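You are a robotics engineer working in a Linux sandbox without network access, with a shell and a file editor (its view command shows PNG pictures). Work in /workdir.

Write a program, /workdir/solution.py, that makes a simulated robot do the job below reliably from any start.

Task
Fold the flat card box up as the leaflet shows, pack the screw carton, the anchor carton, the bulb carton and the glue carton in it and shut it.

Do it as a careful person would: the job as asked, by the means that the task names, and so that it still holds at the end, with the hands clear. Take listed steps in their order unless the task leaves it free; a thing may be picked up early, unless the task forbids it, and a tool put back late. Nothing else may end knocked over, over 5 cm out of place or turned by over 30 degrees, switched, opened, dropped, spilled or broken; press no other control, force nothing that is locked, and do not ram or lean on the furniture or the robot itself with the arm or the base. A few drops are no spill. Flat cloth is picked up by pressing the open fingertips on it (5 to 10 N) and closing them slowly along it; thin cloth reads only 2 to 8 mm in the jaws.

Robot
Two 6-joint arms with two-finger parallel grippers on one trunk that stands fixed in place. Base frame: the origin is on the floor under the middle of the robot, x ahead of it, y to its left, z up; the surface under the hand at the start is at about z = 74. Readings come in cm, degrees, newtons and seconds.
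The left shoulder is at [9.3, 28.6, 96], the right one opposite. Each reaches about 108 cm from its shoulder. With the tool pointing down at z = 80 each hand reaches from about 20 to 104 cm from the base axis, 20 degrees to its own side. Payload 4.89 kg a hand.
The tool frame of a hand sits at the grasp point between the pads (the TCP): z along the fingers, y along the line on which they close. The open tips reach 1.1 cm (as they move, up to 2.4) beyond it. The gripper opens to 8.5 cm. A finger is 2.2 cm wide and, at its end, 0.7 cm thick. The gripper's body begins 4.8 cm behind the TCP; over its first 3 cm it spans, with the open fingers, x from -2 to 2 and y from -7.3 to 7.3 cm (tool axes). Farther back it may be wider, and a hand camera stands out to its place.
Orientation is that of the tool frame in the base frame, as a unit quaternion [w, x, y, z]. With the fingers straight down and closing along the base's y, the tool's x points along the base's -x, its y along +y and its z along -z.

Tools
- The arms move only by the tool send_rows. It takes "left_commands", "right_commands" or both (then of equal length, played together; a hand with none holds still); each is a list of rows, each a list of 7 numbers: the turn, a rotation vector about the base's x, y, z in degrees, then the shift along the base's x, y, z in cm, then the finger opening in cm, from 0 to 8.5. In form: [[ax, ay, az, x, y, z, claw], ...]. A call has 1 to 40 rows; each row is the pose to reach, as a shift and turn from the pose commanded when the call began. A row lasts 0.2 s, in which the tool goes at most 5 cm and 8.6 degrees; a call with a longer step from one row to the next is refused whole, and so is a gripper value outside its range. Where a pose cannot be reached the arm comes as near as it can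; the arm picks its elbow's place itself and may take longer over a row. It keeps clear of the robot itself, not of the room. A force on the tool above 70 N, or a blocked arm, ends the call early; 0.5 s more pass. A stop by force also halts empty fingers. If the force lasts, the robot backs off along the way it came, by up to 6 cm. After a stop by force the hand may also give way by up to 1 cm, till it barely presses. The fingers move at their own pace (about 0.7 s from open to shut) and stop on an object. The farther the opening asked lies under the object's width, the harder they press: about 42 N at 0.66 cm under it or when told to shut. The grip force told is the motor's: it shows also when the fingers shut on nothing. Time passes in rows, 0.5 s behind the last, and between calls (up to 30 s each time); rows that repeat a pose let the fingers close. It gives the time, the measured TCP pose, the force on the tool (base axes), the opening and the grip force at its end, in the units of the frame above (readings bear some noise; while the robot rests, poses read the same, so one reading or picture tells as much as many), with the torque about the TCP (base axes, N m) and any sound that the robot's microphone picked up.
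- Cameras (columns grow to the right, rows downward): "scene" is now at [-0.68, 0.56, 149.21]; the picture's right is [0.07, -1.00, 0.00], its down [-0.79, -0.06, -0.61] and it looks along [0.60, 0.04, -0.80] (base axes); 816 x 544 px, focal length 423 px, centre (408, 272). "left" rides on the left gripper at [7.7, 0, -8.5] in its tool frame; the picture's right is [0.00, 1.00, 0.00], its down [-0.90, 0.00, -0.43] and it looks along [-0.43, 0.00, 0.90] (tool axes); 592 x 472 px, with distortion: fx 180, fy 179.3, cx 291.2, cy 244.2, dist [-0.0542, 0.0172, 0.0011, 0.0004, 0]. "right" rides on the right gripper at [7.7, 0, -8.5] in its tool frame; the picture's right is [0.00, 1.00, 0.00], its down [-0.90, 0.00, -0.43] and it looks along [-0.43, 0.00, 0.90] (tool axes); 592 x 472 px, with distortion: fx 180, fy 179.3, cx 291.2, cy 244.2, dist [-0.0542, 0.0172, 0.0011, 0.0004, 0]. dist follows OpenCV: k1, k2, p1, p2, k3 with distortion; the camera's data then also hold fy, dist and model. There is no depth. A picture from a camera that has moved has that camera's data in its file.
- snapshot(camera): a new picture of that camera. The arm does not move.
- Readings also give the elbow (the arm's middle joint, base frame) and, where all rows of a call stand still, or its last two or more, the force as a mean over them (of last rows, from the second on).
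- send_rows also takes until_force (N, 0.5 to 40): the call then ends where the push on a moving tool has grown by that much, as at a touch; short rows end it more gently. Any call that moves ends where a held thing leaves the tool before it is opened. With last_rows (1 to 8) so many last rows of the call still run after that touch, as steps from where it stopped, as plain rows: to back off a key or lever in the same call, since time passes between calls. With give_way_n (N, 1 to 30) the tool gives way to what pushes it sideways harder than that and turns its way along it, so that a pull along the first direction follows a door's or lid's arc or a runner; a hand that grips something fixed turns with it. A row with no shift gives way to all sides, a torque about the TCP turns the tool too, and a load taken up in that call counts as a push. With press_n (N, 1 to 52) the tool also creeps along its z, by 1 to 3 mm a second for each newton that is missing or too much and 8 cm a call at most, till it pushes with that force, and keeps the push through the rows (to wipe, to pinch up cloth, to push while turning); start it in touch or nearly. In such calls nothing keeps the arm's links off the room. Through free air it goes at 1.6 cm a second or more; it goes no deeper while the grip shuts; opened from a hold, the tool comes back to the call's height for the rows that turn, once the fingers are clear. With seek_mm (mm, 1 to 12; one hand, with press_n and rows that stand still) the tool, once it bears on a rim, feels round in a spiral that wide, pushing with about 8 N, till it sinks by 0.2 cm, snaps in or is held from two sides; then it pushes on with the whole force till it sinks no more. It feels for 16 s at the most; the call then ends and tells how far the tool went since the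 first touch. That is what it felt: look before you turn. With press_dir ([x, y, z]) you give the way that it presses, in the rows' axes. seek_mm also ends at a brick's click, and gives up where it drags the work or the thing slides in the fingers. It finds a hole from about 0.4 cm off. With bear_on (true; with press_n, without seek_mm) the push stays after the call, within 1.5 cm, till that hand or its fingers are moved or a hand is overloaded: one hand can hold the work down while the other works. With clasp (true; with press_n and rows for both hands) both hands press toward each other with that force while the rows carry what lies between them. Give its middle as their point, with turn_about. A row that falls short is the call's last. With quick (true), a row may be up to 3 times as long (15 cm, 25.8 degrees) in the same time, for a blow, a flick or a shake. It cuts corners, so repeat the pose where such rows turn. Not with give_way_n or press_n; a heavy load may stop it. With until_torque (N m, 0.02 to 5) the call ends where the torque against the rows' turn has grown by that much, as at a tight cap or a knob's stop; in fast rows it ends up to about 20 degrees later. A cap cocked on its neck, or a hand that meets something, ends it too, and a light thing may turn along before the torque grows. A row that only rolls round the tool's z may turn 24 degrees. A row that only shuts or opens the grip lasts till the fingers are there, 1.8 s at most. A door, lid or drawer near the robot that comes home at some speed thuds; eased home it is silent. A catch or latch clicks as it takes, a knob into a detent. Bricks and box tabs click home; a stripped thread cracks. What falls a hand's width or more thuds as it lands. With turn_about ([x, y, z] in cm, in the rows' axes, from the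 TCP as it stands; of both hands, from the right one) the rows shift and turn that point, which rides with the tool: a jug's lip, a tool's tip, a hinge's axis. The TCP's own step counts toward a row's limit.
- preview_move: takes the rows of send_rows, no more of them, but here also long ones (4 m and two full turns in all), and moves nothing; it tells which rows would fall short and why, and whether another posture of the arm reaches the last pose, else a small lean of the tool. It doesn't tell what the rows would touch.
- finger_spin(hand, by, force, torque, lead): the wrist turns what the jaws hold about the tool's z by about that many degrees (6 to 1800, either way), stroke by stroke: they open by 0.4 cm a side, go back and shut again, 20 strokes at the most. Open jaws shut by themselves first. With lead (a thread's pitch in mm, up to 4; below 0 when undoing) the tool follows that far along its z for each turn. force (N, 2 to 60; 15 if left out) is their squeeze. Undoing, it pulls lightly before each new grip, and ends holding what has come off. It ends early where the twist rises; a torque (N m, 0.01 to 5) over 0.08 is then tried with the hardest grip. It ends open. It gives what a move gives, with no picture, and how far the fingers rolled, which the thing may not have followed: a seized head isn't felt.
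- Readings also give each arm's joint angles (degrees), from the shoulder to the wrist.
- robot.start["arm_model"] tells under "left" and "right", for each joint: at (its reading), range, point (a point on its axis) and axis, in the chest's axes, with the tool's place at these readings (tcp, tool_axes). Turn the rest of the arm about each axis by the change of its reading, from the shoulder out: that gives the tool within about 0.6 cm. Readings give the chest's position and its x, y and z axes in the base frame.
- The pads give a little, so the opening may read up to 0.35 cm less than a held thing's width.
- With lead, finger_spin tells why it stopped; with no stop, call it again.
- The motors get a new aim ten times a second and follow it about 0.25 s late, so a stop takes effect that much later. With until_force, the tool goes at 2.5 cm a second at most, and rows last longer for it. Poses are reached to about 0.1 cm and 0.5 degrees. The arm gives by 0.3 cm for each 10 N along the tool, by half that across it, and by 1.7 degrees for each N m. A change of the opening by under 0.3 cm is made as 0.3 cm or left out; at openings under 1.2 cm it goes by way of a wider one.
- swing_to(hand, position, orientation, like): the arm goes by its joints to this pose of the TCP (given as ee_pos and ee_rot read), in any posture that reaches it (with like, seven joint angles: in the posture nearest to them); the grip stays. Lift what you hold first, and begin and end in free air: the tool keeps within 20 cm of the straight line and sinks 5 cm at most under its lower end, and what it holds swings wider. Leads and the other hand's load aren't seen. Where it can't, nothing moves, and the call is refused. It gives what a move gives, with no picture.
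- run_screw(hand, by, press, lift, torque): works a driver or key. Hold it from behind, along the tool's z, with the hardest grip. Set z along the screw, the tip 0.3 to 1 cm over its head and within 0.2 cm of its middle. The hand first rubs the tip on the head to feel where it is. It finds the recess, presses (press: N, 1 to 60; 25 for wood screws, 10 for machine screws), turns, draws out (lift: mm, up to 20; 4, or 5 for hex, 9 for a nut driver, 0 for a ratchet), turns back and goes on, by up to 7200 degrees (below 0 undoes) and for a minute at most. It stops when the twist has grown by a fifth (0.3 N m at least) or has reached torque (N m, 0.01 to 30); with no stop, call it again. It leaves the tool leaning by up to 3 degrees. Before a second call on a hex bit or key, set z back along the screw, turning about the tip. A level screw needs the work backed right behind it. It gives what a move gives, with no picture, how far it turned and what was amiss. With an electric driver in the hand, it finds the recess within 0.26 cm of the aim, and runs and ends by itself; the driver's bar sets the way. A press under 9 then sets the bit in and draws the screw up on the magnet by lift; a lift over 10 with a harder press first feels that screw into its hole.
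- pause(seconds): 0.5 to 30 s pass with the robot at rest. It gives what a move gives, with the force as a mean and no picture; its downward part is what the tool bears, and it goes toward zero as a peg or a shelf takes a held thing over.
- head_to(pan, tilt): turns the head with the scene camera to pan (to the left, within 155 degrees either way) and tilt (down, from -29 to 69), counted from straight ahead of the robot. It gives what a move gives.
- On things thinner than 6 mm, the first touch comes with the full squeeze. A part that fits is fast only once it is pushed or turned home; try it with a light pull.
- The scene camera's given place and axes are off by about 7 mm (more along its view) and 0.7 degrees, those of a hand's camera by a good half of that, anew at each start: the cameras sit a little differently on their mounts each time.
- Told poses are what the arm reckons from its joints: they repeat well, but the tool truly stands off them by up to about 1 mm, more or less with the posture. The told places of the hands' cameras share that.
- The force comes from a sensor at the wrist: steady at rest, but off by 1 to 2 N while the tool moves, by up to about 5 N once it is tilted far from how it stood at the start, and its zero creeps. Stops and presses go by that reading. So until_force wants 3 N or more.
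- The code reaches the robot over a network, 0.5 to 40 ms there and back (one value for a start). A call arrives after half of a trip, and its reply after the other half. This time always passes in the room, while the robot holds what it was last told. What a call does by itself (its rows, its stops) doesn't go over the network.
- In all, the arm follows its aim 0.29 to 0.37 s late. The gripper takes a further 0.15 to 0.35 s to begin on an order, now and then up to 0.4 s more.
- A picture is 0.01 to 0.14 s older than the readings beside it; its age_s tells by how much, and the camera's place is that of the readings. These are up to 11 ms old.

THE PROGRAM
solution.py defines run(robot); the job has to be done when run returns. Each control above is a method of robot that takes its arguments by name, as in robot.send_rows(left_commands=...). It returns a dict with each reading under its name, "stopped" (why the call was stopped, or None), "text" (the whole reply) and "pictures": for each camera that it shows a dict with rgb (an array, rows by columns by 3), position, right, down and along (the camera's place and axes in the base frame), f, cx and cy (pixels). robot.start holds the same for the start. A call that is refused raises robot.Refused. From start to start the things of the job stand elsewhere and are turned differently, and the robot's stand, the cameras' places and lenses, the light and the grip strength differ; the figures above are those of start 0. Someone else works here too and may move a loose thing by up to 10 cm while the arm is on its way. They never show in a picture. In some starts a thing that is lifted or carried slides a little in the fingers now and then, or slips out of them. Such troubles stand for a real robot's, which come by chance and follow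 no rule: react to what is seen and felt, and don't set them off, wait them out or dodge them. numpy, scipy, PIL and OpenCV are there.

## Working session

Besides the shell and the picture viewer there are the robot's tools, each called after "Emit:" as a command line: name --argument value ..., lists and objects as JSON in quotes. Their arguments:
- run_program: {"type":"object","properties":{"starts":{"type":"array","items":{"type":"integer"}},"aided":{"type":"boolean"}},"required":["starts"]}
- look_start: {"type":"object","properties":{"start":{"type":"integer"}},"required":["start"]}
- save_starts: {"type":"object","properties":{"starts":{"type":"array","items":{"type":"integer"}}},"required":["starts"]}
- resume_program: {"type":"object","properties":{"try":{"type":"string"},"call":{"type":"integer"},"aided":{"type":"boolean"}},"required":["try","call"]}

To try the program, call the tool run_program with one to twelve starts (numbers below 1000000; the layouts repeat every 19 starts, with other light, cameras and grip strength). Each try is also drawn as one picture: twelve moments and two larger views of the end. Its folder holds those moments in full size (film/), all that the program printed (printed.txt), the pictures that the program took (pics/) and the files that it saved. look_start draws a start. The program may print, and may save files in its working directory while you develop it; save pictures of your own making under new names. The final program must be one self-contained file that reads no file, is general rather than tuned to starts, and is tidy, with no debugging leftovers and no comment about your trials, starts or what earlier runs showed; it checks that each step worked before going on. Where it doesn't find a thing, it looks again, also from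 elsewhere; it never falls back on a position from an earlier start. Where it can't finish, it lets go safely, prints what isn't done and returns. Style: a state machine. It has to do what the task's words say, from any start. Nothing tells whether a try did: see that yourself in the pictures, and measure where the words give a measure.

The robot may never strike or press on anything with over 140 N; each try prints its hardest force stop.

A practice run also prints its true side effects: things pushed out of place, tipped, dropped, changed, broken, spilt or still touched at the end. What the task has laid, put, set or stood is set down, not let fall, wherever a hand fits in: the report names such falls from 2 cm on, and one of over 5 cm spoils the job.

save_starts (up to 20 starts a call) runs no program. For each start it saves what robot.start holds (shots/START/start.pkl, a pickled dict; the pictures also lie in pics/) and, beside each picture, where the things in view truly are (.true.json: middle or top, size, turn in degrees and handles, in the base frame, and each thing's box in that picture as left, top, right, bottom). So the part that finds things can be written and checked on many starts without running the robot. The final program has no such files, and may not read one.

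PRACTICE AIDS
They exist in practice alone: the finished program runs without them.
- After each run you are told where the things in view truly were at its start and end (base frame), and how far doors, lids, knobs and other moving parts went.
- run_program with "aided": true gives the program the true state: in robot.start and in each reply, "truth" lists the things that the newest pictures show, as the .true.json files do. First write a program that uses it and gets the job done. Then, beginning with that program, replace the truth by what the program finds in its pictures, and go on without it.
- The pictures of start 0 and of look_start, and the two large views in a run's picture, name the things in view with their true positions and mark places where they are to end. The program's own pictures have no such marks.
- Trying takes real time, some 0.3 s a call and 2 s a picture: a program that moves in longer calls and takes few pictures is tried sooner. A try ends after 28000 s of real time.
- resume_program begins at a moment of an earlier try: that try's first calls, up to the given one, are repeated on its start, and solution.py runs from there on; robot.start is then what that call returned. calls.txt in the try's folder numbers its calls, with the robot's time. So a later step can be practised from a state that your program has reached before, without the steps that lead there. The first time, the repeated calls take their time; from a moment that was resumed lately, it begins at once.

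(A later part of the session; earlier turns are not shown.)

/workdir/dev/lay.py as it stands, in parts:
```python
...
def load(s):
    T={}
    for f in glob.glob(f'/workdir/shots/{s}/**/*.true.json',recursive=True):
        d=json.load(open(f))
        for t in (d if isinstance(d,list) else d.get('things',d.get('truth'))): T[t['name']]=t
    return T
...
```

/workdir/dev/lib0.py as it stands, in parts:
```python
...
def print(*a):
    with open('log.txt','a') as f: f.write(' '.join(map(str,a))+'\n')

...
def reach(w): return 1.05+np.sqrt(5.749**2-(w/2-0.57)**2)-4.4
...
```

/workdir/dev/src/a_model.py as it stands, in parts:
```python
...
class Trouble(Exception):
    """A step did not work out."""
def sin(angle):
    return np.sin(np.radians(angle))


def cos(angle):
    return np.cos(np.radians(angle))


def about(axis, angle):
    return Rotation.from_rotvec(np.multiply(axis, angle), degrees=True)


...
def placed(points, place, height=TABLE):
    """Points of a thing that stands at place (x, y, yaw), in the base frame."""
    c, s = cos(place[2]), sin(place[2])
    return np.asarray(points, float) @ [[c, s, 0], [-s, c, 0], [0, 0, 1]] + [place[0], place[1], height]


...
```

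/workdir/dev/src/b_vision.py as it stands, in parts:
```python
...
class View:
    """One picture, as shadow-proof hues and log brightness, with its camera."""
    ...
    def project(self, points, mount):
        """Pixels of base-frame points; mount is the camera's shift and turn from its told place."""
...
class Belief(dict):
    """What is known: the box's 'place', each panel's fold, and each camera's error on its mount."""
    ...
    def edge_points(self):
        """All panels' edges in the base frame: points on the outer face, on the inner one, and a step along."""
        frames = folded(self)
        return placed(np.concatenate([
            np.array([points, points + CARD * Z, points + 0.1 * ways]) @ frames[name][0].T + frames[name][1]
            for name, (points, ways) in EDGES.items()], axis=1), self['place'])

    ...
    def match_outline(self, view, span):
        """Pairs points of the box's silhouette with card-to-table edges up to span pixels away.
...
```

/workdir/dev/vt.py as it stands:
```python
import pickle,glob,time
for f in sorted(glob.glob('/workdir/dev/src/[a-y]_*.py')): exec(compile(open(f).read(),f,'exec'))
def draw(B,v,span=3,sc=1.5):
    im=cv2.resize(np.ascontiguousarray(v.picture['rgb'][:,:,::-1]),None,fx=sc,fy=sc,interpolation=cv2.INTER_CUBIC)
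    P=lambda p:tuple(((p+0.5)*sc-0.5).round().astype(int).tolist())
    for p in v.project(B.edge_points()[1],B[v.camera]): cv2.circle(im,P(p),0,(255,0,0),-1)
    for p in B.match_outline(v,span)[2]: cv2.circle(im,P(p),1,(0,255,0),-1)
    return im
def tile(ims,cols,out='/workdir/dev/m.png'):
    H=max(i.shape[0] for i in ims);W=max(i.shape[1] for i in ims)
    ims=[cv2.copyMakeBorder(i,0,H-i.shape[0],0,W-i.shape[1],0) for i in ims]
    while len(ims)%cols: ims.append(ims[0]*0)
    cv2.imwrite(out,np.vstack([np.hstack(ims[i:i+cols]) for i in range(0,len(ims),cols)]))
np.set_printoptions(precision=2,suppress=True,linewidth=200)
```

View /workdir/dev/m.png

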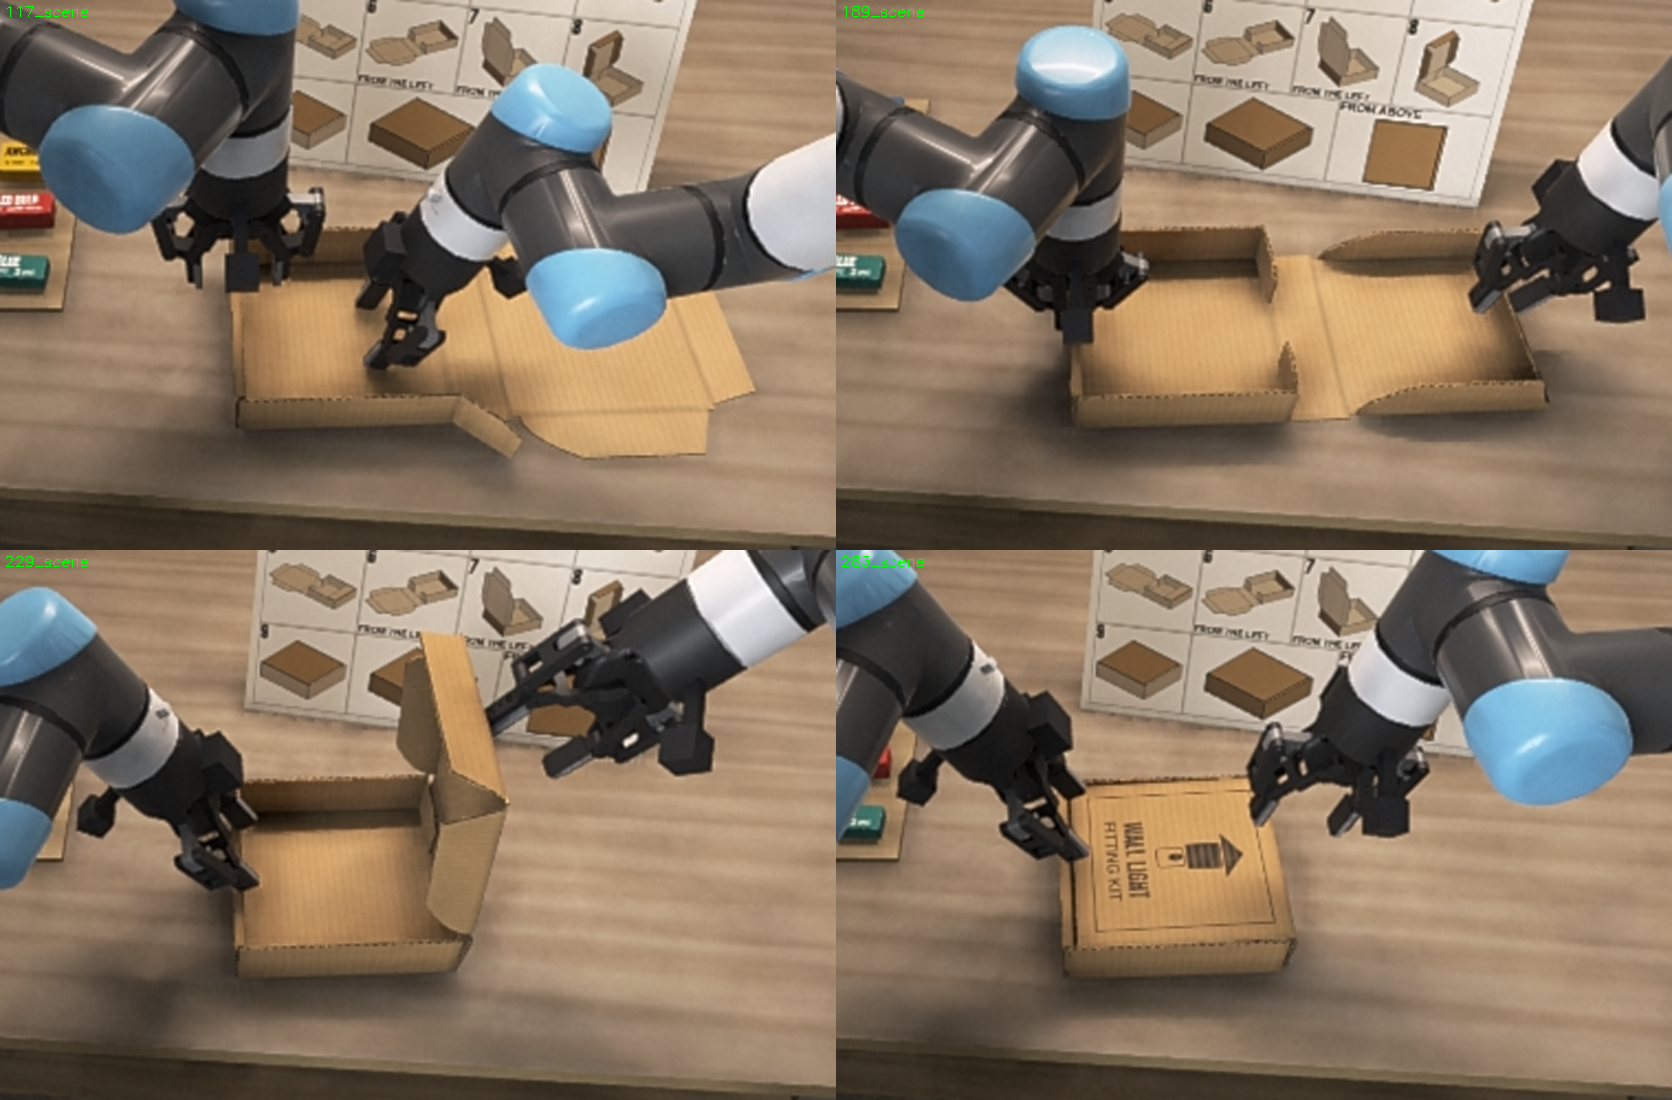

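```bash
cd /workdir/dev; cat > t1.py <<'E'
from vt import *
P=pickle.load(open('../runs/002_start0/pics.pkl','rb'))
Q=pickle.load(open('../runs/003_start0/pics.pkl','rb')); print([[type(x).__name__ if not isinstance(x,str) else x for x in q] for q in Q])
V=[View('right',p) for p in P[:14]]
B=Belief(); B['place']=np.array([48.12,-4.94,4.71]); M=(.4,.4,.4,.5,.5,.5)
t=time.time(); print(B.fit(V,{'place':(1,1,2),'right':M},(14,8,4,3,3)),B['place'],B['right'],time.time()-t)
tile([draw(B,V[i],5,1) for i in (0,1,2,3,5,7)],3)
for v in V:
    f,n,e,nr=B.match_outline(v,5); m=((v.project(B.edge_points()[f,n],B[v.camera])-e)*nr).sum(1); print(len(m),m.mean().round(2),m.std().round(2),end=' | ')
E
python t1.py
```

```text
[['dict', 'dict'], ['dict', 'dict'], ['dict', 'dict'], ['dict', 'dict'], ['dict', 'dict'], ['dict', 'dict'], ['dict', 'dict', 'dict'], ['dict', 'dict', 'dict'], ['dict', 'dict', 'dict'], ['dict', 'dict', 'dict'], ['dict', 'dict', 'dict'], ['dict', 'dict', 'dict'], ['dict', 'dict', 'dict'], ['dict', 'dict', 'dict'], ['dict', 'dict', 'dict'], ['dict', 'dict', 'dict'], ['dict', 'dict']]
(1130, {'place': array([0.01, 0.01, 0.02]), 'right': array([0.02, 0.02, 0.01, 0.04, 0.02, 0.02])}) [48.24 -4.96  4.67] [ 0.33  0.35 -0.43  0.1   0.45  0.48] 0.2968566417694092
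139 -0.1 1.16 | 203 -0.12 0.93 | 198 -0.19 1.04 | 152 -0.64 0.99 | 81 -0.35 1.27 | 82 0.04 1.16 | 86 -1.47 1.24 | 97 -0.7 1.14 | 78 -0.46 0.87 | 78 -0.15 0.91 | 69 -0.15 0.7 | 68 -0.26 0.9 | 88 0.07 0.88 | 81 0.32 0.83 | 
```

```bash
cd /workdir/dev; cat > t1.py <<'E'
from vt import *
P=pickle.load(open('../runs/002_start0/pics.pkl','rb'))
V=[View('right',p) for p in P[:14]]
B=Belief(); B['place']=np.array([48.12,-4.94,4.71]); M=(.4,.4,.4,.5,.5,.5)
print(B.fit(V,{'place':(.003,.003,.01),'right':M},(14,8,4,3,3)),B['place'],B['right'])
def R(i,u1,v1,W,H,s=34):
    a,b=np.meshgrid(np.arange(W*s)/s,np.arange(H*s)/s)
    p=V[i].project(placed(np.stack([u1-b,v1-a,0*a+.3],-1),B['place']),B['right']).astype(np.float32)
    im=cv2.remap(np.ascontiguousarray(P[i]['rgb'][:,:,::-1]),p[...,0],p[...,1],cv2.INTER_CUBIC)
    for pn in PANELS.values(): cv2.polylines(im,[np.array([((v1-v)*s,(u1-u)*s) for u,v in pn.outline]).round().astype(np.int32)],True,(255,0,0),1)
    for k in range(0,W+1): cv2.line(im,(k*s,0),(k*s,6),(0,0,255)); k%2 or cv2.putText(im,str(v1-k),(k*s-8,20),0,0.4,(0,0,255))
    for k in range(0,H+1): cv2.line(im,(0,k*s),(6,k*s),(0,0,255)); k%2 or cv2.putText(im,str(u1-k),(8,k*s+4),0,0.4,(0,0,255))
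    return im
cv2.imwrite('m.png',np.vstack([np.hstack([R(6,-2,22,18,14),R(8,-2,-7,33,14)]),np.hstack([R(5,16,22,18,14),R(7,16,-7,33,14)]),np.hstack([R(1,-2,22,18,14),R(3,-2,-7,16,14),R(4,-2,-23,17,14)])]))
E
python t1.py
```

```text
(1122, {'place': array([0.  , 0.  , 0.01]), 'right': array([0.01, 0.02, 0.01, 0.04, 0.02, 0.02])}) [48.12 -4.94  4.71] [ 0.54  0.28 -0.46  0.12  0.26  0.55]
```

View /workdir/dev/m.png

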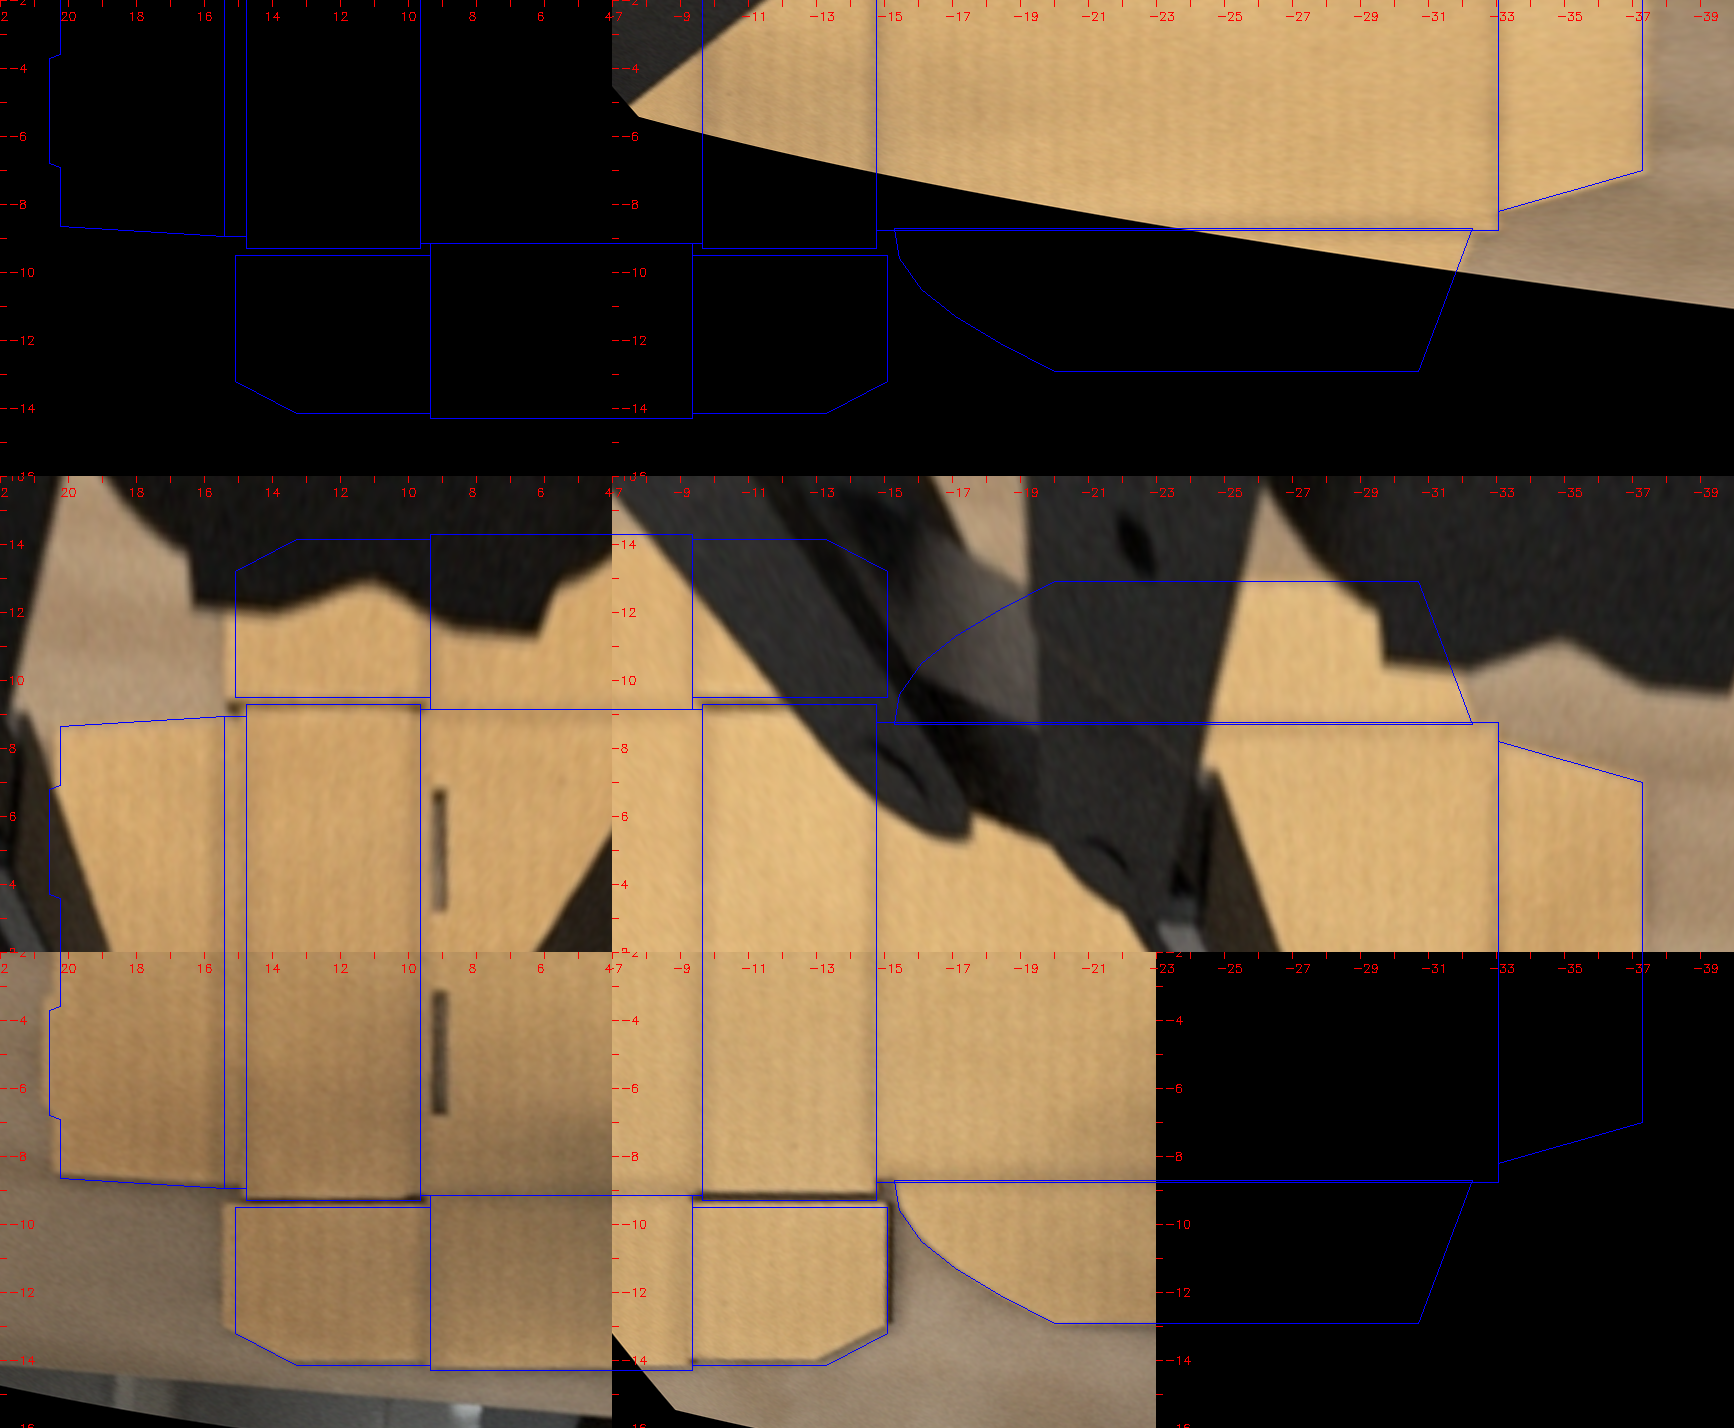

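```bash
cd /workdir/dev/src; cat > d_arms.py <<'E'
# ---------------------------------------------------------------- moving

HANDS = ('left', 'right')
ROWS_A_SECOND = 5
Pose = namedtuple('Pose', 'tcp turn opening')


def finger_reach(opening):
    """How far the fingertips stand beyond the TCP: they swing on links as they open."""
    return np.sqrt(5.75 ** 2 - (opening / 2 - 0.57) ** 2) - 3.35


def hanging(camera, toward=Y, lean=0):
    """Fingers down, the hand's camera on the given side, the wrist leaning toward a direction."""
    return about(np.cross(Z, toward), lean) * Rotation.from_matrix(np.c_[camera, np.cross(-Z, camera), -Z])


def between(a, b, share):
    swing = Rotation.from_rotvec((b.turn * a.turn.inv()).as_rotvec() * share)
    return Pose(a.tcp + (b.tcp - a.tcp) * share, swing * a.turn, a.opening + (b.opening - a.opening) * share)


class Arms:
    """Takes the hands through base-frame poses and keeps the latest readings."""

    def __init__(self, robot):
        self.robot, self.reply = robot, robot.start
        self.aim = {hand: self.measured(hand) for hand in HANDS}

    def measured(self, hand):
        turn = Rotation.from_quat(np.roll(self.reply[hand + '_ee_rot'], -1))
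        return Pose(np.array(self.reply[hand + '_ee_pos'], float), turn, min(self.reply[hand + '_width'], 8.5))

    def force(self, hand):
        return np.array(self.reply[hand + '_ft_force'], float)

    def settle(self, hand):
        """Takes the measured pose as the commanded one, as the robot does after a stop or a press."""
        self.aim[hand] = self.measured(hand)._replace(opening=self.aim[hand].opening)

    def shifted(self, hand, shift=0, opening=None):
        aim = self.aim[hand]
        return Pose(aim.tcp + shift, aim.turn, aim.opening if opening is None else opening)

    def rows(self, hand, path, step):
        rows = [self.aim[hand]]
        for goal in path if isinstance(path, list) else [path]:
            last = rows[-1]
            count = 1 + int(max(np.linalg.norm(goal.tcp - last.tcp) / step,
                                np.degrees((goal.turn * last.turn.inv()).magnitude()) / 7.5,
                                abs(goal.opening - last.opening) / min(2.4, 2 * step)))
            rows += [between(last, goal, (k + 1) / count) for k in range(count)]
        return rows[1:]

    def move(self, paths, step=3.0, dwell=0.0, **options):
        """Runs each hand's path, step cm a row, and dwells at its end. Tells whether a touch ended it."""
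        rows = {hand: self.rows(hand, path, step) for hand, path in paths.items()}
        total = max(map(len, rows.values())) + round(dwell * ROWS_A_SECOND)
        rows = {hand: poses + poses[-1:] * (total - len(poses)) for hand, poses in rows.items()}
        done = 0
        while done < total:
            part = {hand: poses[done:done + 40] for hand, poses in rows.items()}
            self.reply = self.robot.send_rows(**options, **{
                hand + '_commands': [self.command(hand, pose) for pose in poses] for hand, poses in part.items()})
            stop = self.reply['stopped'] or ('out of reach' if 'out of reach' in self.reply['text'] else None)
            if stop and 'held thing left' in stop:
                row = int(stop.split('row ')[1].split()[0]) - 1 if 'row ' in stop else 39
                for hand, poses in part.items():
                    self.aim[hand] = poses[:row + 1][-1]
                    self.settle(hand)
                rest = {hand: poses[min(done + row, total - 1):] for hand, poses in rows.items()}
                return self.move(rest, 3.5, **options)
            for hand, poses in part.items():
                self.aim[hand] = poses[-1]
                if stop or 'press_n' in options:
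                    self.settle(hand)
            if stop and 'until_force' in options:
                return True
            if stop:
                raise Trouble(f'a move ended early: {stop}')
            done += 40
        return False

    def command(self, hand, pose):
        aim = self.aim[hand]
        turn = (pose.turn * aim.turn.inv()).as_rotvec(degrees=True)
        return [float(value) for value in (*turn, *(pose.tcp - aim.tcp), np.clip(pose.opening, 0, 8.5))]


E
cd ..; cat > e1.py <<'E'
import pickle
def run(robot):
    A=Arms(robot); out=[]
    def snap(tag,c):
        r=robot.snapshot(camera=c); out.append((tag,c,r['pictures'][c],r['truth'])); return {t['name']:t for t in r['truth']}
    park={'left':Pose(np.array([38,42,106.]),hanging(-X),8.5),'right':Pose(np.array([38,-45,106.]),hanging(-X),8.5)}
    A.move(park,dwell=0.4); T=snap('park','scene')
    b=T['flat card box']; pl=[*b['centre'][:2],(b['yaw']+360)%360-180]
    P=lambda u,v,z,c:Pose(placed((u,v,z),pl),about(Z,pl[2])*hanging(c),8.5)
    for h,own in (('right',-Y),('left',Y)):
        for u,v,z,c in ((2,-24,17,-X),(2,8,15,-X),(0,-8-own[1]*0,19,own),(0,10 if h=='left' else -26,10,own)):
            A.move({h:P(u,v,z,c)},dwell=0.4); snap('cal',h)
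        if h=='left':
            for k in ('screw','bulb'):
                t=T[k+' carton']; yaw=(t['yaw'])%180
                A.move({h:Pose(np.array([*t['centre'][:2],86]),hanging(np.array([cos(yaw),sin(yaw),0])),8.5)},dwell=0.4); snap(k,h)
        A.move({h:park[h]})
    pickle.dump(out,open('views.pkl','wb'))
E
cat src/a_model.py src/b_vision.py src/d_arms.py e1.py > ../solution.py; grep -h "stopped" ../runs/*/log.txt | sed 's/^ *! [0-9.]* //' | sort | uniq -c | sort -rn | cut -c1-260 | head -20
```

```text
     10 ['stopped in row 4 (left hand): the held thing left the tool; the commanded pose is now the measured one']
      1 stopped in row 6 (left hand): the force on the tool passed its limit at 70 N (the readings are from after the stop); the commanded pose is now the measured one ['stops so far: 1, the hardest at 70 N', 'stopped in row 6 (left hand): the force on the too
      1 stopped in row 5 (right hand): the held thing left the tool; the commanded pose is now the measured one ['stopped in row 5 (right hand): the held thing left the tool; the commanded pose is now the measured one']
      1 stopped in row 3 (left hand): the held thing left the tool; the commanded pose is now the measured one ['stopped in row 3 (left hand): the held thing left the tool; the commanded pose is now the measured one']
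      1 ['stopped in row 5 (right hand): the held thing left the tool; the commanded pose is now the measured one']
```

Emit:
run_program --starts '[3,5,6,16]' --aided true

```text
start 3: the program ran to its end; ended at 44 s after 24 calls; force stops 0; side effects: none; picture: runs/035_start3/film.png
truly, at the start (base frame, cm): flat card box middle [54.8, -14.4, 74.1], turned 141.0 degrees; screw carton middle [48.7, 28.8, 75.9], turned 47.0 degrees; flat card box inside top [54.7, -14.6, 74.3], turned 141.0 degrees; anchor carton middle [54.2, 24.2, 75.9], turned 50.0 degrees; bulb carton middle [59.7, 19.6, 76.2], turned 53.0 degrees; glue carton middle [65.3, 15.0, 75.8], turned 47.0 degrees; goods board middle [57.0, 21.9, 74.4], turned 50.0 degrees; flat card box left side middle [63.9, -21.9, 74.1], turned to 0.0 degrees (shut 90.0, open 0.0); flat card box front wall middle [62.5, -5.0, 74.1], turned to -0.0 degrees (shut 90.0, open 0.0); flat card box wall top middle [64.4, -2.7, 74.1], turned to -0.0 degrees (shut 90.0, open 0.0); flat card box left front ear middle [71.6, -12.4, 74.1], turned to -0.0 degrees (shut 90.0, open 0.0); flat card box inner wall middle [66.2, -0.5, 74.1], turned to 0.0 degrees (shut 90.0, open 0.0); flat card box right side middle [45.7, -7.0, 74.1], turned to 0.0 degrees (shut 90.0, open 0.0); flat card box back wall middle [47.1, -23.9, 74.1], turned to -0.0 degrees (shut 90.0, open 0.0); box leaflet middle [85.3, -3.9, 87.3], turned -93.0 degrees; flat card box right front ear middle [53.5, 2.4, 74.1], turned to -0.0 degrees (shut 90.0, open 0.0)
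truly, at the end (base frame, cm): flat card box middle [54.8, -14.4, 74.1], turned 141.0 degrees; screw carton middle [48.7, 28.8, 75.9], turned 47.0 degrees; flat card box inside top [54.7, -14.6, 74.3], turned 141.0 degrees; anchor carton middle [54.2, 24.2, 75.9], turned 50.0 degrees; bulb carton middle [59.7, 19.6, 76.2], turned 53.0 degrees; glue carton middle [65.3, 15.0, 75.8], turned 47.0 degrees; flat card box lid flap middle [32.5, -41.7, 74.1], turned to 0.0 degrees (shut 90.0, open 0.0); flat card box left lid wing middle [47.7, -40.0, 74.1], turned to 0.0 degrees (shut 90.0, open 0.0); flat card box lid middle [39.7, -33.0, 74.1], turned to -0.0 degrees (shut 90.0, open 0.0); flat card box right lid wing middle [31.1, -26.5, 74.1], turned to 0.0 degrees (shut 90.0, open 0.0); flat card box left back ear middle [56.2, -31.3, 74.1], turned to 0.0 degrees (shut 90.0, open 0.0); flat card box back wall middle [47.1, -23.9, 74.1], turned to -0.0 degrees (shut 90.0, open 0.0); goods board middle [57.0, 21.9, 74.4], turned 50.0 degrees; flat card box right back ear middle [38.0, -16.5, 74.1], turned to 0.0 degrees (shut 90.0, open 0.0)
truly, parts that move: flat card box left side turns from 90 (shut) to 0 (open) degrees: 0 at the start, 0 to 0 on the way, 0 at the end; flat card box front wall turns from 90 (shut) to 0 (open) degrees: -0 at the start, -0 to -0 on the way, -0 at the end; flat card box wall top turns from 90 (shut) to 0 (open) degrees: -0 at the start, -0 to -0 on the way, -0 at the end; flat card box left front ear turns from 90 (shut) to 0 (open) degrees: -0 at the start, -0 to -0 on the way, -0 at the end; flat card box inner wall turns from 90 (shut) to 0 (open) degrees: 0 at the start, 0 to 0 on the way, 0 at the end; flat card box right side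 turns from 90 (shut) to 0 (open) degrees: 0 at the start, 0 to 0 on the way, 0 at the end; flat card box back wall turns from 90 (shut) to 0 (open) degrees: -0 at the start, -0 to -0 on the way, -0 at the end; flat card box right front ear turns from 90 (shut) to 0 (open) degrees: -0 at the start, -0 to -0 on the way, -0 at the end

start 5: the program ran to its end; ended at 41 s after 24 calls; force stops 0; side effects: none; picture: runs/035_start5/film.png
truly, at the start (base frame, cm): flat card box middle [43.6, -9.9, 74.1], turned -179.0 degrees; screw carton middle [39.4, 19.9, 75.9], turned 121.0 degrees; flat card box inside top [43.6, -10.1, 74.3], turned -179.0 degrees; anchor carton middle [45.4, 24.0, 75.9], turned 124.0 degrees; bulb carton middle [51.3, 28.0, 76.2], turned 127.0 degrees; glue carton middle [57.2, 32.1, 75.8], turned 121.0 degrees; box leaflet middle [70.5, -17.0, 87.3], turned -95.0 degrees; goods board middle [48.3, 26.0, 74.4], turned 124.0 degrees; flat card box left side middle [55.3, -9.7, 74.1], turned to 0.0 degrees (shut 90.0, open 0.0); flat card box left back ear middle [55.5, -21.9, 74.1], turned to 0.0 degrees (shut 90.0, open 0.0); flat card box back wall middle [43.8, -22.2, 74.1], turned to -0.0 degrees (shut 90.0, open 0.0); flat card box left front ear middle [55.1, 2.5, 74.1], turned to -0.0 degrees (shut 90.0, open 0.0); flat card box front wall middle [43.4, 2.3, 74.1], turned to -0.0 degrees (shut 90.0, open 0.0); flat card box left lid wing middle [54.7, -34.0, 74.1], turned to 0.0 degrees (shut 90.0, open 0.0); flat card box wall top middle [43.3, 5.2, 74.1], turned to -0.0 degrees (shut 90.0, open 0.0); flat card box lid middle [44.0, -33.9, 74.1], turned to 0.0 degrees (shut 90.0, open 0.0)
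truly, at the end (base frame, cm): flat card box middle [43.6, -9.9, 74.1], turned -179.0 degrees; screw carton middle [39.4, 19.9, 75.9], turned 121.0 degrees; flat card box inside top [43.6, -10.1, 74.3], turned -179.0 degrees; anchor carton middle [45.4, 24.0, 75.9], turned 124.0 degrees; bulb carton middle [51.3, 28.0, 76.2], turned 127.0 degrees; glue carton middle [57.2, 32.1, 75.8], turned 121.0 degrees; flat card box lid flap middle [44.2, -45.1, 74.1], turned to 0.0 degrees (shut 90.0, open 0.0); flat card box right lid wing middle [33.3, -34.4, 74.1], turned to 0.0 degrees (shut 90.0, open 0.0); flat card box lid middle [44.0, -33.9, 74.1], turned to 0.0 degrees (shut 90.0, open 0.0); goods board middle [48.3, 26.0, 74.4], turned 124.0 degrees; flat card box left lid wing middle [54.7, -34.0, 74.1], turned to 0.0 degrees (shut 90.0, open 0.0); flat card box right back ear middle [32.1, -22.3, 74.1], turned to 0.0 degrees (shut 90.0, open 0.0); flat card box back wall middle [43.8, -22.2, 74.1], turned to -0.0 degrees (shut 90.0, open 0.0); flat card box left back ear middle [55.5, -21.9, 74.1], turned to 0.0 degrees (shut 90.0, open 0.0)
truly, parts that move: flat card box left side turns from 90 (shut) to 0 (open) degrees: 0 at the start, 0 to 0 on the way, 0 at the end; flat card box left back ear turns from 90 (shut) to 0 (open) degrees: 0 at the start, 0 to 0 on the way, 0 at the end; flat card box back wall turns from 90 (shut) to 0 (open) degrees: -0 at the start, -0 to -0 on the way, -0 at the end; flat card box left front ear turns from 90 (shut) to 0 (open) degrees: -0 at the start, -0 to -0 on the way, -0 at the end; flat card box front wall turns from 90 (shut) to 0 (open) degrees: -0 at the start, -0 to -0 on the way, -0 at the end; flat card box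 left lid wing turns from 90 (shut) to 0 (open) degrees: 0 at the start, 0 to 0 on the way, 0 at the end; flat card box wall top turns from 90 (shut) to 0 (open) degrees: -0 at the start, -0 to -0 on the way, -0 at the end; flat card box lid turns from 90 (shut) to 0 (open) degrees: 0 at the start, 0 to 0 on the way, 0 at the end

start 6: the program crashed; ended at 24 s after 12 calls; force stops 0; side effects: none; picture: runs/035_start6/film.png
truly, at the start (base frame, cm): flat card box middle [42.0, -18.3, 74.1], turned 167.0 degrees; screw carton middle [51.3, 18.3, 75.9], turned -111.0 degrees; flat card box inside top [42.0, -18.4, 74.3], turned 167.0 degrees; anchor carton middle [44.4, 20.6, 75.9], turned -108.0 degrees; bulb carton middle [37.6, 22.8, 76.2], turned -105.0 degrees; glue carton middle [30.8, 25.1, 75.8], turned -111.0 degrees; box leaflet middle [68.5, -22.6, 87.3], turned -94.0 degrees; flat card box left front ear middle [56.3, -9.0, 74.1], turned to -0.0 degrees (shut 90.0, open 0.0); flat card box left side middle [53.5, -21.0, 74.1], turned to 0.0 degrees (shut 90.0, open 0.0); flat card box front wall middle [44.9, -6.4, 74.1], turned to -0.0 degrees (shut 90.0, open 0.0); flat card box wall top middle [45.5, -3.6, 74.1], turned to -0.0 degrees (shut 90.0, open 0.0); flat card box inner wall middle [46.2, -0.8, 74.1], turned to 0.0 degrees (shut 90.0, open 0.0); flat card box left back ear middle [50.6, -32.8, 74.1], turned to 0.0 degrees (shut 90.0, open 0.0); goods board middle [41.0, 21.7, 74.4], turned -108.0 degrees; flat card box back wall middle [39.2, -30.2, 74.1], turned to -0.0 degrees (shut 90.0, open 0.0); flat card box right front ear middle [33.5, -3.7, 74.1], turned to -0.0 degrees (shut 90.0, open 0.0)
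truly, at the end (base frame, cm): flat card box middle [42.0, -18.3, 74.1], turned 167.0 degrees; screw carton middle [51.3, 18.3, 75.9], turned -111.0 degrees; flat card box inside top [42.0, -18.4, 74.3], turned 167.0 degrees; anchor carton middle [44.4, 20.6, 75.9], turned -108.0 degrees; bulb carton middle [37.6, 22.8, 76.2], turned -105.0 degrees; glue carton middle [30.8, 25.1, 75.8], turned -111.0 degrees; flat card box back wall middle [39.2, -30.2, 74.1], turned to -0.0 degrees (shut 90.0, open 0.0); flat card box lid middle [36.5, -41.6, 74.1], turned to 0.0 degrees (shut 90.0, open 0.0); flat card box left back ear middle [50.6, -32.8, 74.1], turned to 0.0 degrees (shut 90.0, open 0.0); flat card box right back ear middle [27.9, -27.4, 74.1], turned to 0.0 degrees (shut 90.0, open 0.0); flat card box left lid wing middle [46.9, -44.4, 74.1], turned to 0.0 degrees (shut 90.0, open 0.0); flat card box right lid wing middle [26.0, -39.4, 74.1], turned to 0.0 degrees (shut 90.0, open 0.0); flat card box lid flap middle [34.0, -52.5, 74.1], turned to 0.0 degrees (shut 90.0, open 0.0); flat card box left side middle [53.5, -21.0, 74.1], turned to 0.0 degrees (shut 90.0, open 0.0); flat card box right side middle [30.6, -15.6, 74.1], turned to 0.0 degrees (shut 90.0, open 0.0); box leaflet middle [68.5, -22.6, 87.3], turned -94.0 degrees
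truly, parts that move: flat card box left front ear turns from 90 (shut) to 0 (open) degrees: -0 at the start, -0 to -0 on the way, -0 at the end; flat card box left side turns from 90 (shut) to 0 (open) degrees: 0 at the start, 0 to 0 on the way, 0 at the end; flat card box front wall turns from 90 (shut) to 0 (open) degrees: -0 at the start, -0 to -0 on the way, -0 at the end; flat card box wall top turns from 90 (shut) to 0 (open) degrees: -0 at the start, -0 to -0 on the way, -0 at the end; flat card box inner wall turns from 90 (shut) to 0 (open) degrees: 0 at the start, 0 to 0 on the way, 0 at the end; flat card box left back ear turns from 90 (shut) to 0 (open) degrees: 0 at the start, 0 to 0 on the way, 0 at the end; flat card box back wall turns from 90 (shut) to 0 (open) degrees: -0 at the start, -0 to -0 on the way, -0 at the end; flat card box right front ear turns from 90 (shut) to 0 (open) degrees: -0 at the start, -0 to -0 on the way, -0 at the end
Traceback (most recent call last):
  File "solution.py", line 336, in run
    A.move({h:P(u,v,z,c)},dwell=0.4); snap('cal',h)
    ~~~~~~^^^^^^^^^^^^^^^^^^^^^^^^^^
  File "solution.py", line 315, in move
    raise Trouble(f'a move ended early: {stop}')
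<run_path>.Trouble: a move ended early: out of reach

start 16: the program ran to its end; ended at 45 s after 24 calls; force stops 0; side effects: none; picture: runs/035_start16/film.png
truly, at the start (base frame, cm): flat card box middle [37.6, -9.3, 74.1], turned -160.0 degrees; screw carton middle [34.4, 30.0, 75.9], turned 38.0 degrees; flat card box inside top [37.6, -9.5, 74.3], turned -160.0 degrees; anchor carton middle [39.1, 24.5, 75.9], turned 41.0 degrees; bulb carton middle [43.9, 19.1, 76.2], turned 44.0 degrees; glue carton middle [48.6, 13.6, 75.8], turned 38.0 degrees; goods board middle [41.5, 21.8, 74.4], turned 41.0 degrees; flat card box left side middle [48.6, -5.2, 74.1], turned to 0.0 degrees (shut 90.0, open 0.0); flat card box left back ear middle [52.7, -16.7, 74.1], turned to 0.0 degrees (shut 90.0, open 0.0); box leaflet middle [72.4, -26.4, 87.3], turned -102.0 degrees; flat card box left front ear middle [44.3, 6.2, 74.1], turned to -0.0 degrees (shut 90.0, open 0.0); flat card box back wall middle [41.8, -20.8, 74.1], turned to -0.0 degrees (shut 90.0, open 0.0); flat card box left lid wing middle [56.0, -28.4, 74.1], turned to 0.0 degrees (shut 90.0, open 0.0); flat card box front wall middle [33.3, 2.2, 74.1], turned to -0.0 degrees (shut 90.0, open 0.0); flat card box wall top middle [32.3, 4.9, 74.1], turned to -0.0 degrees (shut 90.0, open 0.0); flat card box lid middle [45.8, -31.7, 74.1], turned to 0.0 degrees (shut 90.0, open 0.0)
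truly, at the end (base frame, cm): flat card box middle [37.6, -9.3, 74.1], turned -160.0 degrees; screw carton middle [34.4, 30.0, 75.9], turned 38.0 degrees; flat card box inside top [37.6, -9.5, 74.3], turned -160.0 degrees; anchor carton middle [39.1, 24.5, 75.9], turned 41.0 degrees; bulb carton middle [43.9, 19.1, 76.2], turned 44.0 degrees; glue carton middle [48.6, 13.6, 75.8], turned 38.0 degrees; flat card box right lid wing middle [35.9, -35.8, 74.1], turned to 0.0 degrees (shut 90.0, open 0.0); flat card box lid flap middle [49.7, -42.3, 74.1], turned to 0.0 degrees (shut 90.0, open 0.0); flat card box lid middle [45.8, -31.7, 74.1], turned to 0.0 degrees (shut 90.0, open 0.0); goods board middle [41.5, 21.8, 74.4], turned 41.0 degrees; flat card box right back ear middle [30.8, -24.8, 74.1], turned to 0.0 degrees (shut 90.0, open 0.0); flat card box left lid wing middle [56.0, -28.4, 74.1], turned to 0.0 degrees (shut 90.0, open 0.0); flat card box back wall middle [41.8, -20.8, 74.1], turned to -0.0 degrees (shut 90.0, open 0.0)
truly, parts that move: flat card box left side turns from 90 (shut) to 0 (open) degrees: 0 at the start, 0 to 0 on the way, 0 at the end; flat card box left back ear turns from 90 (shut) to 0 (open) degrees: 0 at the start, 0 to 0 on the way, 0 at the end; flat card box left front ear turns from 90 (shut) to 0 (open) degrees: -0 at the start, -0 to -0 on the way, -0 at the end; flat card box back wall turns from 90 (shut) to 0 (open) degrees: -0 at the start, -0 to -0 on the way, -0 at the end; flat card box left lid wing turns from 90 (shut) to 0 (open) degrees: 0 at the start, 0 to 0 on the way, 0 at the end; flat card box front wall turns from 90 (shut) to 0 (open) degrees: -0 at the start, -0 to -0 on the way, -0 at the end; flat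 card box wall top turns from 90 (shut) to 0 (open) degrees: -0 at the start, -0 to -0 on the way, -0 at the end; flat card box lid turns from 90 (shut) to 0 (open) degrees: 0 at the start, 0 to 0 on the way, 0 at the end
```

```bash
ls /workdir/runs | tail -4
```

```text
035_start16
035_start3
035_start5
035_start6
```

```bash
cd /workdir/dev; cat > e1.py <<'E'
import pickle
def run(robot):
    A=Arms(robot); out=[]
    park={'left':Pose(np.array([45,42,106.]),hanging(-X),8.5),'right':Pose(np.array([45,-45,106.]),hanging(-X),8.5)}
    A.move(park,dwell=0.4)
    C=[('right','nearlift',hanging(-Y,-X,12),76,(-10,-18,-26,-34,-42)),('right','vert-Y',hanging(-Y),78,(-10,-18,-26,-34,-42,-50)),('right','vert-Y hi',hanging(-Y),88,(-10,-18,-26,-34,-42,-50)),
       ('right','flap',hanging(-X,-Y,15),77,(-26,-34,-42,-50,-58)),('right','flap hi',hanging(-X,-Y,15),90,(-26,-34,-42,-50,-58)),('right','carry',hanging(-X,Y,20),100,(-10,-18,-26,-34,-42)),
       ('right','flank',hanging(-Y,-Y,30),78,(-26,-34,-42,-50)),('right','flank hi',hanging(-Y,-Y,30),95,(-10,-18,-26,-34,-42)),
       ('right','push',hanging(-X,-Y,40),84,(-10,-18,-26,-34,-42)),('right','push hi',hanging(-X,-Y,40),94,(-10,-18,-26,-34,-42)),
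       ('left','roll',hanging(-X,Y,35),82,(-6,2,10,18)),('left','top',hanging(Y,Y,30),82,(-6,2,10,18)),('left','pick',hanging(Y),77,(10,18,26,34,42)),('left','pick hi',hanging(Y),88,(10,18,26,34,42)),
       ('left','pick-X',hanging(-X),80,(10,18,26,34,42)),('left','nearlift',hanging(Y,-X,12),76,(-10,-18,-26,-34,-42))]
    for h,n,r,z,ys in C:
        for y in ys:
            rows=[A.command(h,Pose(np.array([x,y,z]),r,4.5)) for x in range(52,15,-1)]
            rep=robot.preview_move(**{h+'_commands':rows}); out.append((h,n,r.as_matrix(),y,z,rep['text']))
    pickle.dump((out,{k:v for k,v in rep.items() if k!='pictures'}),open('reach.pkl','wb'))
E
cat src/a_model.py src/b_vision.py src/d_arms.py e1.py > ../solution.py
```

```text
(no output)
```

Emit:
run_program --starts '[6]' --aided true

```text
start 6: the program ran to its end; ended at 4 s after 80 calls; force stops 0; side effects: none; picture: runs/036_start6/film.png
truly, at the start (base frame, cm): flat card box middle [42.0, -18.3, 74.1], turned 167.0 degrees; screw carton middle [51.3, 18.3, 75.9], turned -111.0 degrees; flat card box inside top [42.0, -18.4, 74.3], turned 167.0 degrees; anchor carton middle [44.4, 20.6, 75.9], turned -108.0 degrees; bulb carton middle [37.6, 22.8, 76.2], turned -105.0 degrees; glue carton middle [30.8, 25.1, 75.8], turned -111.0 degrees; box leaflet middle [68.5, -22.6, 87.3], turned -94.0 degrees; flat card box left front ear middle [56.3, -9.0, 74.1], turned to -0.0 degrees (shut 90.0, open 0.0); flat card box left side middle [53.5, -21.0, 74.1], turned to 0.0 degrees (shut 90.0, open 0.0); flat card box front wall middle [44.9, -6.4, 74.1], turned to -0.0 degrees (shut 90.0, open 0.0); flat card box wall top middle [45.5, -3.6, 74.1], turned to -0.0 degrees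 (shut 90.0, open 0.0); flat card box inner wall middle [46.2, -0.8, 74.1], turned to 0.0 degrees (shut 90.0, open 0.0); flat card box left back ear middle [50.6, -32.8, 74.1], turned to 0.0 degrees (shut 90.0, open 0.0); goods board middle [41.0, 21.7, 74.4], turned -108.0 degrees; flat card box back wall middle [39.2, -30.2, 74.1], turned to -0.0 degrees (shut 90.0, open 0.0); flat card box right front ear middle [33.5, -3.7, 74.1], turned to -0.0 degrees (shut 90.0, open 0.0)
truly, at the end (base frame, cm): flat card box middle [42.0, -18.3, 74.1], turned 167.0 degrees; screw carton middle [51.3, 18.3, 75.9], turned -111.0 degrees; flat card box inside top [42.0, -18.4, 74.3], turned 167.0 degrees; anchor carton middle [44.4, 20.6, 75.9], turned -108.0 degrees; bulb carton middle [37.6, 22.8, 76.2], turned -105.0 degrees; glue carton middle [30.8, 25.1, 75.8], turned -111.0 degrees; flat card box left lid wing middle [46.9, -44.4, 74.1], turned to 0.0 degrees (shut 90.0, open 0.0); flat card box lid middle [36.5, -41.6, 74.1], turned to 0.0 degrees (shut 90.0, open 0.0); flat card box left back ear middle [50.6, -32.8, 74.1], turned to 0.0 degrees (shut 90.0, open 0.0); flat card box lid flap middle [34.0, -52.5, 74.1], turned to 0.0 degrees (shut 90.0, open 0.0); flat card box back wall middle [39.2, -30.2, 74.1], turned to -0.0 degrees (shut 90.0, open 0.0); flat card box right lid wing middle [26.0, -39.4, 74.1], turned to 0.0 degrees (shut 90.0, open 0.0); goods board middle [41.0, 21.7, 74.4], turned -108.0 degrees; box leaflet middle [68.5, -22.6, 87.3], turned -94.0 degrees; flat card box right back ear middle [27.9, -27.4, 74.1], turned to 0.0 degrees (shut 90.0, open 0.0); flat card box left side middle [53.5, -21.0, 74.1], turned to 0.0 degrees (shut 90.0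, open 0.0)
truly, parts that move: flat card box left front ear turns from 90 (shut) to 0 (open) degrees: -0 at the start, -0 to -0 on the way, -0 at the end; flat card box left side turns from 90 (shut) to 0 (open) degrees: 0 at the start, 0 to 0 on the way, 0 at the end; flat card box front wall turns from 90 (shut) to 0 (open) degrees: -0 at the start, -0 to -0 on the way, -0 at the end; flat card box wall top turns from 90 (shut) to 0 (open) degrees: -0 at the start, -0 to -0 on the way, -0 at the end; flat card box inner wall turns from 90 (shut) to 0 (open) degrees: 0 at the start, 0 to 0 on the way, 0 at the end; flat card box left back ear turns from 90 (shut) to 0 (open) degrees: 0 at the start, 0 to 0 on the way, 0 at the end; flat card box back wall turns from 90 (shut) to 0 (open) degrees: -0 at the start, -0 to -0 on the way, -0 at the end; flat card box right front ear turns from 90 (shut) to 0 (open) degrees: -0 at the start, -0 to -0 on the way, -0 at the end
```

```bash
cd /workdir/dev; python - <<'E'
import pickle,re
out,rep=pickle.load(open('../runs/036_start6/reach.pkl','rb'))
print(list(rep)); print(out[3][-1][:1200]); print(out[0][-1][:600])
E
```

```text
['stopped', 'text', 'left hand would fall short', 'truth']
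right hand would fall short: row 16, 17, 18, 19, 20, 21, 22, 23, 24, 25, 26, 27, 28, 29, 30, 31, 32, 33, 34, 35, 36, 37 (row 16: the arm would meet the robot's body; short by 1.1 cm and 0.0 degrees; no clear posture reaches the last pose from here)
right hand would fall short: row 29, 30, 31, 32, 33, 34, 35, 36, 37 (row 29: the arm would meet the robot's body; short by 0.6 cm and 0.0 degrees; no clear posture reaches the last pose from here)
```

```bash
cd /workdir/dev; python - <<'E'
import pickle,re,numpy as np
out,rep=pickle.load(open('../runs/036_start6/reach.pkl','rb'))
last=None
for h,n,r,y,z,t in out:
    m=re.search(r'\(row (\d+): ([^;]*)',t)
    if (h,n)!=last: print('\n',h,n,z,end=': '); last=(h,n)
    if not m: print(f'y{y}: ok',end=' | '); continue
    x=52-int(m[1])+2; w=np.array([x,y,z])-24.2*r[:,2]; s=np.array([6,42 if h=='left' else -42])
    print(f'y{y}: x{x} r{np.linalg.norm(w[:2]-s):.0f}',m[2][-12:] if 'body' not in m[2] else '',end=' | ')
E
```

```text
 right nearlift 76: y-10: x25 r35  | y-18: x26 r28  | y-26: x35 r29  | y-34: x38 r28  | y-42: x40 r29  | 
 right vert-Y 78: y-10: x22 r36  | y-18: x22 r29  | y-26: x28 r27  | y-34: x32 r27  | y-42: x33 r27  | y-50: x32 r27  | 
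 right vert-Y hi 88: y-10: ok | y-18: ok | y-26: x20 r21  | y-34: x25 r21  | y-42: x26 r20  | y-50: x24 r20  | 
 right flap 77: y-26: x32 r28  | y-34: x34 r28  | y-42: x33 r28  | y-50: x29 r27  | y-58: x21 r27  | 
 right flap hi 90: y-26: x26 r22  | y-34: x29 r23  | y-42: x27 r22  | y-50: x26 r25  | y-58: x18 r25  | 
 right carry 100: y-10: ok | y-18: ok | y-26: ok | y-34: ok | y-42: x20 r16  | 
 right flank 78: y-26: x33 r27  | y-34: x33 r27  | y-42: x29 r26  | y-50: x22 r26  | 
 right flank hi 95: y-10: ok | y-18: x19 r18  | y-26: x28 r22  | y-34: x30 r24  | y-42: x29 r26  | 
 right push 84: y-10: x28 r27  | y-18: x31 r26  | y-26: x31 r25  | y-34: x31 r26  | y-42: x27 r26  | 
 right push hi 94: y-10: x18 r20  | y-18: x25 r21  | y-26: x30 r24  | y-34: x30 r25  | y-42: x28 r27  | 
 left roll 82: y-6: x18 r36  | y2: x18 r29  | y10: x27 r28  | y18: x31 r27  | 
 left top 82: y-6: ok | y2: ok | y10: x25 r28  | y18: x30 r27  | 
 left pick 77: y10: x23 r36  | y18: x23 r29  | y26: x28 r27  | y34: x32 r27  | y42: x34 r28  | 
 left pick hi 88: y10: ok | y18: ok | y26: x20 r21  | y34: x25 r21  | y42: x26 r20  | 
 left pick-X 80: y10: x18 r34  | y18: x18 r27  | y26: x27 r26  | y34: x31 r26  | y42: x33 r27  | 
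 left nearlift 76: y-10: x25 r54  | y-18: x25 r62  | y-26: x28 r70 he other arm | y-34: x32 r79 he other arm | y-42: x53 r94 he other arm | 
```

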